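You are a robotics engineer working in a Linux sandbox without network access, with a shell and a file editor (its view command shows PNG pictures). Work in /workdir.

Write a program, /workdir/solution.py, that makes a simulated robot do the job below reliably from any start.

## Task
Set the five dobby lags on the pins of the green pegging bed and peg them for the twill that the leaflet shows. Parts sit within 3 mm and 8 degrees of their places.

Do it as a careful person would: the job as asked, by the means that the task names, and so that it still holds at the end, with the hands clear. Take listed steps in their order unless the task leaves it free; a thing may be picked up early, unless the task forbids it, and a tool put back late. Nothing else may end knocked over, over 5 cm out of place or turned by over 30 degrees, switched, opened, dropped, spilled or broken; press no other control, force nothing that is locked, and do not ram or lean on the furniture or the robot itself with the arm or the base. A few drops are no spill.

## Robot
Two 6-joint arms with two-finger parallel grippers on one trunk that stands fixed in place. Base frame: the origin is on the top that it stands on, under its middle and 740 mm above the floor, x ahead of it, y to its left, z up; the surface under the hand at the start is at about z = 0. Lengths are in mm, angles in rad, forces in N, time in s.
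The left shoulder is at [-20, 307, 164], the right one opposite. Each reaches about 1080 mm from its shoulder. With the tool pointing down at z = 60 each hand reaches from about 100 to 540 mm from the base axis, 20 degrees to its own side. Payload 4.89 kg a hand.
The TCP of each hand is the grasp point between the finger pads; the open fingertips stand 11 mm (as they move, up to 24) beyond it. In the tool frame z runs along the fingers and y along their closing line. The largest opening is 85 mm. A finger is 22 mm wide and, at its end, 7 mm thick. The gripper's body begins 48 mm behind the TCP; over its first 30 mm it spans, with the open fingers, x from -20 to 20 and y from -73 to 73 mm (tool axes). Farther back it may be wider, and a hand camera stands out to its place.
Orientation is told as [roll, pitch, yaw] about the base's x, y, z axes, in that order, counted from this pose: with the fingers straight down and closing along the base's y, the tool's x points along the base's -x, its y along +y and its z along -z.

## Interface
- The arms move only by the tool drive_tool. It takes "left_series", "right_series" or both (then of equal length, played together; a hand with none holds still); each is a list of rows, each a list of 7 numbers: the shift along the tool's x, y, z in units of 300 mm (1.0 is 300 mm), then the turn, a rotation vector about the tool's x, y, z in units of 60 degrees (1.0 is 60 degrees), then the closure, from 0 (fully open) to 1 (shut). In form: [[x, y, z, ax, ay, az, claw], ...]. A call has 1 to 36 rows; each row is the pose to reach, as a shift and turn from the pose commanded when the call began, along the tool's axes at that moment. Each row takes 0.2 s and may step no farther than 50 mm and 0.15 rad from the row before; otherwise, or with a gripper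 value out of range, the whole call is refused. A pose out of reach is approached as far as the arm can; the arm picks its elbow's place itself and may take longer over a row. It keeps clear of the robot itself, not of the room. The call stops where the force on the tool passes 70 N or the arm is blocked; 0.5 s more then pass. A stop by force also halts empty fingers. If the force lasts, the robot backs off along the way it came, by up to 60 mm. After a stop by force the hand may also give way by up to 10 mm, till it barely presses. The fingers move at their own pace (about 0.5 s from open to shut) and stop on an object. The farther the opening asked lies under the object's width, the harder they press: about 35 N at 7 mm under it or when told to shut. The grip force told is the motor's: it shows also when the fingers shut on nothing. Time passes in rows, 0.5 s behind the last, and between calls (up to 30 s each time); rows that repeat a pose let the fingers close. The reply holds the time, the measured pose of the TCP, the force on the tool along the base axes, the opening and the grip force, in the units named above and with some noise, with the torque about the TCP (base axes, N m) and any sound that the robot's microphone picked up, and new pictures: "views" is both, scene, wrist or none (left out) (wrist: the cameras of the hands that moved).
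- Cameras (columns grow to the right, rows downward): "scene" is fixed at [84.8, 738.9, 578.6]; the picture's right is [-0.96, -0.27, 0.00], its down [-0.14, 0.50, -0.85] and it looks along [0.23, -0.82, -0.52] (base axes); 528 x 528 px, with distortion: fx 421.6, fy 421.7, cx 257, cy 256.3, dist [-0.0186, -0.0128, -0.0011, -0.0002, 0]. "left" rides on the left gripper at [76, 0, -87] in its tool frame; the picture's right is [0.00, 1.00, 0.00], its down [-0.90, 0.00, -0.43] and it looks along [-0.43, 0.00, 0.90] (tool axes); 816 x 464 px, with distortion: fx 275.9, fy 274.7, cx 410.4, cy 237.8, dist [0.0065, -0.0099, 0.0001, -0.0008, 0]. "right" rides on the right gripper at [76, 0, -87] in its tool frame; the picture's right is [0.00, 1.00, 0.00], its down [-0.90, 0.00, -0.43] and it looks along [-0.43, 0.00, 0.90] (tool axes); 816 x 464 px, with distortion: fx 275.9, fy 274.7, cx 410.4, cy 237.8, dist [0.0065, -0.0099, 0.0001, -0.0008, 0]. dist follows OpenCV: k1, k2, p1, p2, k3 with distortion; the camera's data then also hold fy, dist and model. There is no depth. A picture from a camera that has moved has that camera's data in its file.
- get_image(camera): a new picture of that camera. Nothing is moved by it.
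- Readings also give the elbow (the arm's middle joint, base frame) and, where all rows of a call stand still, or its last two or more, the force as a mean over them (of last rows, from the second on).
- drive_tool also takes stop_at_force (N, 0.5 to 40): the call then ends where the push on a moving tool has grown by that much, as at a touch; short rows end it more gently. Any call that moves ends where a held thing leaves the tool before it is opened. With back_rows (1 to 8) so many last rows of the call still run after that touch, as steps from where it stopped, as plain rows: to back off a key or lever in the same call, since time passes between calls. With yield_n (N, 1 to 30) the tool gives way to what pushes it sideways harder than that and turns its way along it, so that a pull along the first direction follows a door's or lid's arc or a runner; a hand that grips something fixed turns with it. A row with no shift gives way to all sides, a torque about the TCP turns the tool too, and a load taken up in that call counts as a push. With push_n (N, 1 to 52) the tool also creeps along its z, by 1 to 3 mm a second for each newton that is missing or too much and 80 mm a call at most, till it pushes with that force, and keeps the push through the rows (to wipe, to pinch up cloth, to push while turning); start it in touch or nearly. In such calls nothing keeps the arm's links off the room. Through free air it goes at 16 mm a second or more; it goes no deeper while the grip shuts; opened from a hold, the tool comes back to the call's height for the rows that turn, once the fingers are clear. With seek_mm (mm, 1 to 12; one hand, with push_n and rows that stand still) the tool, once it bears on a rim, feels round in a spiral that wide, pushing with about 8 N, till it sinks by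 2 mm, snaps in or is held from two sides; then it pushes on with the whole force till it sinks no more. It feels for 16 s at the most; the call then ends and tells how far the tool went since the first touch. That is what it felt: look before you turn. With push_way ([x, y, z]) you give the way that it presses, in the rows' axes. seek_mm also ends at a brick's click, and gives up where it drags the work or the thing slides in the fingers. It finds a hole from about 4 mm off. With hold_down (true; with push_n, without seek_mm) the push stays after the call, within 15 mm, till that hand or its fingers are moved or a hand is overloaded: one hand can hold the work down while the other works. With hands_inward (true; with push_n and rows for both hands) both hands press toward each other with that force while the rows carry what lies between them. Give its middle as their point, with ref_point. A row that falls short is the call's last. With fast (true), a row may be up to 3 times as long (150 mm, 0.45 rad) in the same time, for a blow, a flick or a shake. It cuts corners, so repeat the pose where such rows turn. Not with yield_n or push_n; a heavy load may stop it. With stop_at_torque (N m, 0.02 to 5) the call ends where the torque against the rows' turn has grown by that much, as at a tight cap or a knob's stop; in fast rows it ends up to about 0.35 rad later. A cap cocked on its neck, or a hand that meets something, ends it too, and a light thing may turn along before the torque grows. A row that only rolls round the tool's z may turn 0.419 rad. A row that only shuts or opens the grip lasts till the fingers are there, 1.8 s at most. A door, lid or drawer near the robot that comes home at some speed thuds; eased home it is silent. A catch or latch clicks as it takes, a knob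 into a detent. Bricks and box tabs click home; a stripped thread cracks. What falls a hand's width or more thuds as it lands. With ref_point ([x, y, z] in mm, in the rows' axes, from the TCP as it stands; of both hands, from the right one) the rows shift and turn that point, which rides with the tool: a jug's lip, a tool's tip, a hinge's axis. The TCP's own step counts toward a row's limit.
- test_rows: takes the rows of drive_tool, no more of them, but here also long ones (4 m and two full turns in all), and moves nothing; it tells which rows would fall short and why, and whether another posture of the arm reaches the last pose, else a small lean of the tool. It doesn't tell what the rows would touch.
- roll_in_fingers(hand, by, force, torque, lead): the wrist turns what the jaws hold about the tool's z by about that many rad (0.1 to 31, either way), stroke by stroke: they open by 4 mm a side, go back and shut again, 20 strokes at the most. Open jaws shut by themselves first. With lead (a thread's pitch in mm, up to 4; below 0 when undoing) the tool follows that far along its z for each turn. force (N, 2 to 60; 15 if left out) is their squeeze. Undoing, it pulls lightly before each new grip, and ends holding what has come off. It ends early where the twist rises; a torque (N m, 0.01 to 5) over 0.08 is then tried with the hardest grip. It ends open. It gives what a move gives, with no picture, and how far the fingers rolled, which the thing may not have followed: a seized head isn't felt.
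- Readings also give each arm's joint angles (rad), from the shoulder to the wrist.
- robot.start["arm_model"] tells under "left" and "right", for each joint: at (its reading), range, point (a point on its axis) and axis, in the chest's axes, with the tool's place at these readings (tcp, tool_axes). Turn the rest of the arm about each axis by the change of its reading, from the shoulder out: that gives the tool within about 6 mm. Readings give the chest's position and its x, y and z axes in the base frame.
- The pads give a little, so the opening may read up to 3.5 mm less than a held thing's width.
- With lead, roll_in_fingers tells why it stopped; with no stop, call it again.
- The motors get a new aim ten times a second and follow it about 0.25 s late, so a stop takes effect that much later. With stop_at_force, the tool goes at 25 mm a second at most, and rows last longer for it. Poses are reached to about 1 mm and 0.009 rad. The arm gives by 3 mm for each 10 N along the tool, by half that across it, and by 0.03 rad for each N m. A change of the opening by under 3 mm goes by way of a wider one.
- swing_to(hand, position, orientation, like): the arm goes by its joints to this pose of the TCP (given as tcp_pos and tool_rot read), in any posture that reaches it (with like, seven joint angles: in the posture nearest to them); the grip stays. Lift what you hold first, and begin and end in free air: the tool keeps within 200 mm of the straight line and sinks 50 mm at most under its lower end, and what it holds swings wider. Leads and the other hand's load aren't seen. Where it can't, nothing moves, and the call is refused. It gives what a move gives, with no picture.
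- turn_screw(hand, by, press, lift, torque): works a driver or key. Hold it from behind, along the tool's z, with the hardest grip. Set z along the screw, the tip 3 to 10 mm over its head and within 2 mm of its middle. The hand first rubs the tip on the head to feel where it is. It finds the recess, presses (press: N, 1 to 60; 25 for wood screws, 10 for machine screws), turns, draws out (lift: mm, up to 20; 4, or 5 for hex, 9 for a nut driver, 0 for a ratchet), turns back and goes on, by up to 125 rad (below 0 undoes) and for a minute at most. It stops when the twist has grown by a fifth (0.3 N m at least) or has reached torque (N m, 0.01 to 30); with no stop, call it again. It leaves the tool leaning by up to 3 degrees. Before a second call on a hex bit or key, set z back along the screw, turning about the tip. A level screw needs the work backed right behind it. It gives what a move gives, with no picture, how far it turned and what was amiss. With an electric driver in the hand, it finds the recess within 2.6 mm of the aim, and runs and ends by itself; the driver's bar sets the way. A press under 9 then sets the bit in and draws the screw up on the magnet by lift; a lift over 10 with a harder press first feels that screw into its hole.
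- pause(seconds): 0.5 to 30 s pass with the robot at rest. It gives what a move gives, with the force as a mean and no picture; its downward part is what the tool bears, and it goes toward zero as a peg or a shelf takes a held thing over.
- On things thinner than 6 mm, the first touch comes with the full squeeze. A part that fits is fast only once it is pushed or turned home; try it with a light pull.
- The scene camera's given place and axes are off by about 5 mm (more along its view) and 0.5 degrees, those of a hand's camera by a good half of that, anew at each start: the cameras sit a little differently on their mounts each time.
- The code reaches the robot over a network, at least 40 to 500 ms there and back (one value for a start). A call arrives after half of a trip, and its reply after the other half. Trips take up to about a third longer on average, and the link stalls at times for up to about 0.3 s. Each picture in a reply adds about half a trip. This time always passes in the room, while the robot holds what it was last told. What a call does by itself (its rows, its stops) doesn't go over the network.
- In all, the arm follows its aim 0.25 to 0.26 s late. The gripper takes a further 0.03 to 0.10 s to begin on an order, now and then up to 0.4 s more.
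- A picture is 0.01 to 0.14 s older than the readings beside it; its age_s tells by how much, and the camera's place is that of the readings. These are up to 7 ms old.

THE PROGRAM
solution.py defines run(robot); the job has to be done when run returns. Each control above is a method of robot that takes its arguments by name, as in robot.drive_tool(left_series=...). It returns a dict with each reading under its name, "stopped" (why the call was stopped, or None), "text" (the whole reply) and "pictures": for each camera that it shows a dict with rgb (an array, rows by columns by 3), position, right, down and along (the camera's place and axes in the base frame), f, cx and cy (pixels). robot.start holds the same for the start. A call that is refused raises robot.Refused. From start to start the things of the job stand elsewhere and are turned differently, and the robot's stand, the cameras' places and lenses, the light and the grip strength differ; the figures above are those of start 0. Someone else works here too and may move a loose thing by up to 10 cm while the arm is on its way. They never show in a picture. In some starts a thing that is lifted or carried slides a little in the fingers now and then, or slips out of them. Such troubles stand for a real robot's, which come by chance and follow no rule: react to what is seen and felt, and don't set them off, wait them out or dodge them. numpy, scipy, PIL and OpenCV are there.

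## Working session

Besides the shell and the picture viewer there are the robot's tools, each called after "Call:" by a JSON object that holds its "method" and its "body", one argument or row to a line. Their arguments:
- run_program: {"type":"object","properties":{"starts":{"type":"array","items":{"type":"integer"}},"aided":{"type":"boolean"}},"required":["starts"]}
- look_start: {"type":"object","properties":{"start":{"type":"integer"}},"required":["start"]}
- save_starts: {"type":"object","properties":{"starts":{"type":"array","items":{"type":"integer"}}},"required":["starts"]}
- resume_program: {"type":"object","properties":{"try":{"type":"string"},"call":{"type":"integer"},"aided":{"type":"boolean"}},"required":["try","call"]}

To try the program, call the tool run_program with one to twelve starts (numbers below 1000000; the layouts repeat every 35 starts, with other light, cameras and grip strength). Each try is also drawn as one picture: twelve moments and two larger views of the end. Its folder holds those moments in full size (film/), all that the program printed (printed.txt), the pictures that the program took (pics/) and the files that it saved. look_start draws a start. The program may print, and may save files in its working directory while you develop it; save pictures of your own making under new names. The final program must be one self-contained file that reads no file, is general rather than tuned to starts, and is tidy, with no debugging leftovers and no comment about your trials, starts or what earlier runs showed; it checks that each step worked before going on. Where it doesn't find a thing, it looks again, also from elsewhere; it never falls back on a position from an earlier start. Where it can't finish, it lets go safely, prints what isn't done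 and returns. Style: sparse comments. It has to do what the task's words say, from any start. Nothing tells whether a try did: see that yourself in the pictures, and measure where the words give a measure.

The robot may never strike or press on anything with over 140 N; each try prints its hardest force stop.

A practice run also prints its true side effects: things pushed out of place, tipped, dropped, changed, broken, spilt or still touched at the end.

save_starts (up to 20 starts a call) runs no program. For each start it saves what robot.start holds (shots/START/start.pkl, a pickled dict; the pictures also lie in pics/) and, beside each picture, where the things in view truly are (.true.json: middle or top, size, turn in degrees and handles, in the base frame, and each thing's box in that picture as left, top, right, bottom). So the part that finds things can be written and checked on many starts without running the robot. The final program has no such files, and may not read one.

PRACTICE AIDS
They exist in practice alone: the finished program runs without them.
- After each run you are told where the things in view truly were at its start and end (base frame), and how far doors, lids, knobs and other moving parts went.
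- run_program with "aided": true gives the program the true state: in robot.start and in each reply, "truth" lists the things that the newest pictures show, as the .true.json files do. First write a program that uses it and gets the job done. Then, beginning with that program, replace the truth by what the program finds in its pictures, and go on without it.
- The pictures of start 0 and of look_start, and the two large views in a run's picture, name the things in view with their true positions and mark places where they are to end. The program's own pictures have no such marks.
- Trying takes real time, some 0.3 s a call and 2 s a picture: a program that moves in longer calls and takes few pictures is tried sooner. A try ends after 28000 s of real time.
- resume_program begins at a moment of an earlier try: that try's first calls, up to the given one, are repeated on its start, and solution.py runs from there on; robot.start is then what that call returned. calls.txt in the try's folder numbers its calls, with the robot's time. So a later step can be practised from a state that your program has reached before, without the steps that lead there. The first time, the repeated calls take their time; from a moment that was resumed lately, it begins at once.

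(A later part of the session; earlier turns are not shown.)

Call:
{"method": "run_program", "body": {
  "starts": [104,124,112,146,165,170],
  "aided": true
}}

```text
start 104: the program ran to its end; ended at 730 s after 286 calls; force stops 0; side effects: none; picture: runs/014_start104/film.png
truly, at the start (base frame, mm): pegging bed middle [298.0, 170.0, 16.0], turned -1.0 degrees; wooden lag middle [215.0, 478.0, 15.0], turned 99.0 degrees; wooden lag middle [306.0, 443.0, 17.0], turned -93.0 degrees; wooden lag middle [360.0, 439.0, 17.0], turned -93.0 degrees; wooden lag middle [413.0, 436.0, 17.0], turned -93.0 degrees; wooden lag middle [461.0, 483.0, 17.0], turned -94.0 degrees; blue dobby peg middle [497.0, 179.0, 16.0], turned 61.0 degrees; blue dobby peg middle [365.0, -44.0, 25.0], turned -101.0 degrees; blue dobby peg middle [200.0, 30.0, 16.0], turned -134.0 degrees; blue dobby peg middle [483.0, -4.0, 16.0], turned -77.0 degrees; red dobby peg middle [490.0, -260.0, 16.0], turned -145.0 degrees; blue dobby peg middle [333.0, 35.0, 16.0], turned -62.0 degrees; blue dobby peg middle [212.0, -197.0, 16.0], turned 61.0 degrees; blue dobby peg middle [480.0, -190.0, 16.0], turned -158.0 degrees; blue dobby peg middle [492.0, -44.0, 16.0], turned 178.0 degrees; red dobby peg middle [251.0, -234.0, 25.0], turned -40.0 degrees
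truly, at the end (base frame, mm): pegging bed middle [298.0, 170.0, 16.0], turned -1.0 degrees; wooden lag middle [300.0, 221.0, 24.0], turned -1.0 degrees; wooden lag middle [298.0, 181.0, 24.0], turned 179.0 degrees; wooden lag middle [300.0, 261.0, 24.0], turned 179.0 degrees; wooden lag middle [297.0, 100.0, 24.0], turned 179.0 degrees; wooden lag middle [298.0, 141.0, 24.0], turned 179.0 degrees; blue dobby peg middle [341.0, 220.0, 35.0], turned 60.0 degrees; blue dobby peg middle [227.0, 102.0, 35.0], turned -104.0 degrees; blue dobby peg middle [255.0, 142.0, 35.0], turned -106.0 degrees; blue dobby peg middle [313.0, 181.0, 35.0], turned -63.0 degrees; red dobby peg middle [369.0, 220.0, 35.0], turned -133.0 degrees; blue dobby peg middle [284.0, 141.0, 35.0], turned -49.0 degrees; blue dobby peg middle [314.0, 221.0, 35.0], turned 105.0 degrees; blue dobby peg middle [342.0, 260.0, 35.0], turned -113.0 degrees; blue dobby peg middle [284.0, 181.0, 35.0], turned -168.0 degrees; red dobby peg middle [368.0, 140.0, 35.0], turned -13.0 degrees
The lags are set and pegged.

start 124: the program ran to its end; ended at 989 s after 407 calls; force stops 0; side effects: none; picture: runs/014_start124/film.png
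truly, at the start (base frame, mm): pegging bed middle [312.0, -84.0, 16.0], turned 0.0 degrees; wooden lag middle [251.0, 175.0, 17.0], turned -88.0 degrees; wooden lag middle [103.0, 202.0, 8.0], turned 96.0 degrees; wooden lag middle [358.0, 180.0, 17.0], turned -88.0 degrees; wooden lag middle [417.0, 251.0, 17.0], turned 91.0 degrees; wooden lag middle [479.0, 119.0, 17.0], turned -94.0 degrees; blue dobby peg middle [372.0, -455.0, 15.0], turned -74.0 degrees; blue dobby peg middle [426.0, -407.0, 15.0], turned 34.0 degrees; blue dobby peg middle [462.0, -479.0, 11.0], turned 14.0 degrees; red dobby peg middle [257.0, -505.0, 16.0], turned 178.0 degrees; blue dobby peg middle [536.0, -371.0, 16.0], turned -88.0 degrees; blue dobby peg middle [425.0, -526.0, 16.0], turned 38.0 degrees; blue dobby peg middle [372.0, -545.0, 16.0], turned 56.0 degrees; red dobby peg middle [195.0, -405.0, 16.0], turned 156.0 degrees; blue dobby peg middle [497.0, -385.0, 16.0], turned -60.0 degrees; blue dobby peg middle [369.0, -376.0, 25.0], turned -170.0 degrees
truly, at the end (base frame, mm): pegging bed middle [230.0, -120.0, 16.0], turned 0.0 degrees; wooden lag middle [229.0, -109.0, 24.0], turned 180.0 degrees; wooden lag middle [230.0, -149.0, 24.0], turned 0.0 degrees; wooden lag middle [229.0, -188.0, 24.0], turned 180.0 degrees; wooden lag middle [230.0, -69.0, 24.0], turned 0.0 degrees; wooden lag middle [230.0, -28.0, 24.0], turned 0.0 degrees; blue dobby peg middle [272.0, -69.0, 35.0], turned -76.0 degrees; blue dobby peg middle [160.0, -28.0, 35.0], turned -66.0 degrees; blue dobby peg middle [159.0, -188.0, 35.0], turned -76.0 degrees; blue dobby peg middle [215.0, -109.0, 35.0], turned -15.0 degrees; red dobby peg middle [300.0, -149.0, 35.0], turned -93.0 degrees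; blue dobby peg middle [244.0, -70.0, 35.0], turned -26.0 degrees; blue dobby peg middle [188.0, -149.0, 35.0], turned -78.0 degrees; blue dobby peg middle [243.0, -109.0, 35.0], turned 104.0 degrees; blue dobby peg middle [216.0, -149.0, 35.0], turned 135.0 degrees; red dobby peg middle [300.0, -70.0, 35.0], turned 141.0 degrees
The lags are set and pegged.

start 112: the program ran to its end; ended at 718 s after 345 calls; force stops 0; side effects: none; picture: runs/014_start112/film.png
truly, at the start (base frame, mm): pegging bed middle [375.0, 154.0, 16.0], turned -91.0 degrees; wooden lag middle [181.0, 436.0, 8.0], turned -74.0 degrees; wooden lag middle [277.0, 442.0, 17.0], turned 89.0 degrees; wooden lag middle [343.0, 446.0, 17.0], turned -78.0 degrees; wooden lag middle [406.0, 464.0, 17.0], turned -66.0 degrees; wooden lag middle [648.0, 507.0, 8.0], turned 86.0 degrees; blue dobby peg middle [187.0, -204.0, 16.0], turned 143.0 degrees; blue dobby peg middle [405.0, -300.0, 16.0], turned -2.0 degrees; blue dobby peg middle [431.0, -21.0, 16.0], turned -47.0 degrees; blue dobby peg middle [213.0, 145.0, 16.0], turned 132.0 degrees; red dobby peg middle [280.0, -292.0, 16.0], turned -146.0 degrees; blue dobby peg middle [198.0, -112.0, 16.0], turned -68.0 degrees; blue dobby peg middle [186.0, 6.0, 16.0], turned 20.0 degrees; blue dobby peg middle [421.0, -270.0, 16.0], turned 165.0 degrees; blue dobby peg middle [205.0, -44.0, 16.0], turned -21.0 degrees; red dobby peg middle [545.0, -242.0, 16.0], turned 50.0 degrees
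truly, at the end (base frame, mm): pegging bed middle [375.0, 154.0, 16.0], turned -91.0 degrees; wooden lag middle [425.0, 154.0, 24.0], turned -91.0 degrees; wooden lag middle [465.0, 153.0, 24.0], turned 89.0 degrees; wooden lag middle [385.0, 154.0, 24.0], turned -91.0 degrees; wooden lag middle [306.0, 156.0, 24.0], turned -91.0 degrees; wooden lag middle [345.0, 155.0, 24.0], turned -91.0 degrees; blue dobby peg middle [347.0, 197.0, 35.0], turned -106.0 degrees; blue dobby peg middle [307.0, 197.0, 35.0], turned 57.0 degrees; blue dobby peg middle [424.0, 111.0, 35.0], turned -33.0 degrees; blue dobby peg middle [307.0, 225.0, 35.0], turned 160.0 degrees; red dobby peg middle [424.0, 83.0, 35.0], turned -117.0 degrees; blue dobby peg middle [464.0, 111.0, 35.0], turned -24.0 degrees; blue dobby peg middle [385.0, 140.0, 35.0], turned 49.0 degrees; blue dobby peg middle [346.0, 169.0, 35.0], turned -153.0 degrees; blue dobby peg middle [425.0, 140.0, 35.0], turned 8.0 degrees; red dobby peg middle [344.0, 85.0, 35.0], turned 71.0 degrees
39 TROUBLE the left hand did not get to its goal stopped in row 8 (left hand): the held thing left t
240 TROUBLE the left hand did not get to its goal stopped in row 7 (left hand): the held thing left 
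The lags are set and pegged.

start 146: the program ran to its end; ended at 725 s after 330 calls; force stops 0; side effects: none; picture: runs/014_start146/film.png
truly, at the start (base frame, mm): pegging bed middle [326.0, -33.0, 16.0], turned -94.0 degrees; wooden lag middle [289.0, 279.0, 17.0], turned -92.0 degrees; wooden lag middle [343.0, 277.0, 17.0], turned -92.0 degrees; wooden lag middle [397.0, 275.0, 17.0], turned -92.0 degrees; wooden lag middle [451.0, 273.0, 17.0], turned -92.0 degrees; blue dobby peg middle [246.0, -438.0, 16.0], turned 178.0 degrees; blue dobby peg middle [225.0, -215.0, 16.0], turned 161.0 degrees; blue dobby peg middle [409.0, -449.0, 16.0], turned 175.0 degrees; red dobby peg middle [266.0, -418.0, 6.0], turned -3.0 degrees; blue dobby peg middle [325.0, -427.0, 6.0], turned 19.0 degrees; blue dobby peg middle [494.0, -226.0, 16.0], turned 85.0 degrees; blue dobby peg middle [232.0, -184.0, 16.0], turned 91.0 degrees; red dobby peg middle [479.0, -142.0, 16.0], turned -179.0 degrees; blue dobby peg middle [301.0, -230.0, 15.0], turned -11.0 degrees; blue dobby peg middle [181.0, 79.0, 16.0], turned 175.0 degrees; peg plan leaflet middle [619.0, 15.0, 133.0], turned -91.0 degrees
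truly, at the end (base frame, mm): pegging bed middle [326.0, -33.0, 16.0], turned -94.0 degrees; wooden lag middle [377.0, -36.0, 24.0], turned 86.0 degrees; wooden lag middle [338.0, -34.0, 24.0], turned -94.0 degrees; wooden lag middle [257.0, -29.0, 24.0], turned -94.0 degrees; wooden lag middle [417.0, -39.0, 24.0], turned -94.0 degrees; wooden lag middle [298.0, -31.0, 24.0], turned -94.0 degrees; blue dobby peg middle [259.0, 14.0, 35.0], turned -155.0 degrees; blue dobby peg middle [422.0, 30.0, 35.0], turned 45.0 degrees; blue dobby peg middle [375.0, -51.0, 35.0], turned 172.0 degrees; blue dobby peg middle [337.0, -47.0, 34.0], turned -114.0 degrees; red dobby peg middle [293.0, -101.0, 35.0], turned -96.0 degrees; blue dobby peg middle [300.0, 11.0, 35.0], turned -126.0 degrees; blue dobby peg middle [338.0, -20.0, 34.0], turned -34.0 degrees; blue dobby peg middle [415.0, -81.0, 35.0], turned 111.0 degrees; blue dobby peg middle [374.0, -78.0, 35.0], turned 102.0 degrees; red dobby peg middle [372.0, -106.0, 35.0], turned 177.0 degrees
The lags are set and pegged.

start 165: the program ran to its end; ended at 898 s after 374 calls; force stops 0; side effects: none; picture: runs/014_start165/film.png
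truly, at the start (base frame, mm): pegging bed middle [245.0, 90.0, 16.0], turned -90.0 degrees; wooden lag middle [162.0, 397.0, 17.0], turned -90.0 degrees; wooden lag middle [31.0, 210.0, 8.0], turned -79.0 degrees; wooden lag middle [401.0, 445.0, 17.0], turned 89.0 degrees; wooden lag middle [303.0, 395.0, 17.0], turned -99.0 degrees; wooden lag middle [209.0, 375.0, 17.0], turned -88.0 degrees; blue dobby peg middle [73.0, -191.0, 16.0], turned 21.0 degrees; blue dobby peg middle [153.0, -304.0, 25.0], turned -31.0 degrees; blue dobby peg middle [96.0, -38.0, 16.0], turned 177.0 degrees; red dobby peg middle [343.0, -56.0, 16.0], turned -28.0 degrees; blue dobby peg middle [131.0, -136.0, 25.0], turned -87.0 degrees; blue dobby peg middle [171.0, -117.0, 16.0], turned -18.0 degrees; blue dobby peg middle [75.0, -216.0, 16.0], turned 80.0 degrees; blue dobby peg middle [250.0, -138.0, 25.0], turned 60.0 degrees; red dobby peg middle [422.0, -238.0, 16.0], turned -72.0 degrees; blue dobby peg middle [365.0, -218.0, 25.0], turned -110.0 degrees
truly, at the end (base frame, mm): pegging bed middle [245.0, 90.0, 16.0], turned -90.0 degrees; wooden lag middle [336.0, 90.0, 24.0], turned -90.0 degrees; wooden lag middle [216.0, 90.0, 24.0], turned -90.0 degrees; wooden lag middle [296.0, 90.0, 24.0], turned 90.0 degrees; wooden lag middle [177.0, 90.0, 24.0], turned -90.0 degrees; wooden lag middle [256.0, 91.0, 24.0], turned -90.0 degrees; blue dobby peg middle [336.0, 161.0, 35.0], turned 82.0 degrees; blue dobby peg middle [296.0, 76.0, 35.0], turned -1.0 degrees; blue dobby peg middle [215.0, 104.0, 35.0], turned 75.0 degrees; blue dobby peg middle [216.0, 132.0, 35.0], turned 162.0 degrees; red dobby peg middle [296.0, 21.0, 35.0], turned -13.0 degrees; blue dobby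 peg middle [336.0, 48.0, 35.0], turned -57.0 degrees; blue dobby peg middle [256.0, 105.0, 35.0], turned -3.0 degrees; blue dobby peg middle [177.0, 160.0, 35.0], turned -15.0 degrees; blue dobby peg middle [296.0, 49.0, 35.0], turned 75.0 degrees; red dobby peg middle [215.0, 20.0, 35.0], turned -42.0 degrees
SHORT 52 ['right hand out of reach, approached as far as the arm can: row 5 (row 5: the arm would meet the other arm; short by 27.0 mm and 0.087 rad)']
346 SEARCH
The lags are set and pegged.

start 170: the program ran to its end; ended at 824 s after 330 calls; force stops 0; side effects: none; picture: runs/014_start170/film.png
truly, at the start (base frame, mm): pegging bed middle [245.0, -10.0, 16.0], turned -90.0 degrees; wooden lag middle [160.0, 287.0, 17.0], turned -87.0 degrees; wooden lag middle [214.0, 290.0, 17.0], turned -87.0 degrees; wooden lag middle [267.0, 293.0, 17.0], turned -87.0 degrees; wooden lag middle [342.0, 261.0, 17.0], turned 108.0 degrees; wooden lag middle [47.0, 232.0, 8.0], turned -91.0 degrees; blue dobby peg middle [118.0, -248.0, 16.0], turned 125.0 degrees; blue dobby peg middle [292.0, -185.0, 16.0], turned -49.0 degrees; red dobby peg middle [251.0, -175.0, 16.0], turned -153.0 degrees; blue dobby peg middle [411.0, -389.0, 16.0], turned -26.0 degrees; blue dobby peg middle [384.0, -112.0, 16.0], turned 129.0 degrees; blue dobby peg middle [403.0, -163.0, 16.0], turned 104.0 degrees; blue dobby peg middle [95.0, -83.0, 16.0], turned -71.0 degrees; red dobby peg middle [175.0, -161.0, 16.0], turned -152.0 degrees; blue dobby peg middle [345.0, -451.0, 16.0], turned -94.0 degrees; blue dobby peg middle [472.0, -245.0, 16.0], turned -91.0 degrees
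truly, at the end (base frame, mm): pegging bed middle [245.0, -10.0, 16.0], turned -90.0 degrees; wooden lag middle [216.0, -9.0, 24.0], turned -90.0 degrees; wooden lag middle [176.0, -9.0, 24.0], turned -90.0 degrees; wooden lag middle [256.0, -9.0, 24.0], turned -90.0 degrees; wooden lag middle [336.0, -10.0, 24.0], turned 90.0 degrees; wooden lag middle [296.0, -9.0, 24.0], turned -90.0 degrees; blue dobby peg middle [256.0, 5.0, 35.0], turned 139.0 degrees; blue dobby peg middle [296.0, -23.0, 35.0], turned -34.0 degrees; blue dobby peg middle [176.0, 33.0, 35.0], turned -150.0 degrees; blue dobby peg middle [216.0, 33.0, 35.0], turned 59.0 degrees; red dobby peg middle [216.0, -79.0, 35.0], turned -137.0 degrees; blue dobby peg middle [296.0, -52.0, 35.0], turned 34.0 degrees; blue dobby peg middle [336.0, -52.0, 35.0], turned 145.0 degrees; blue dobby peg middle [256.0, -23.0, 35.0], turned 134.0 degrees; blue dobby peg middle [216.0, 4.0, 35.0], turned -85.0 degrees; red dobby peg middle [296.0, -79.0, 35.0], turned -152.0 degrees
86 TROUBLE the fingers did not shut on it None
298 SEARCH
The lags are set and pegged.
```

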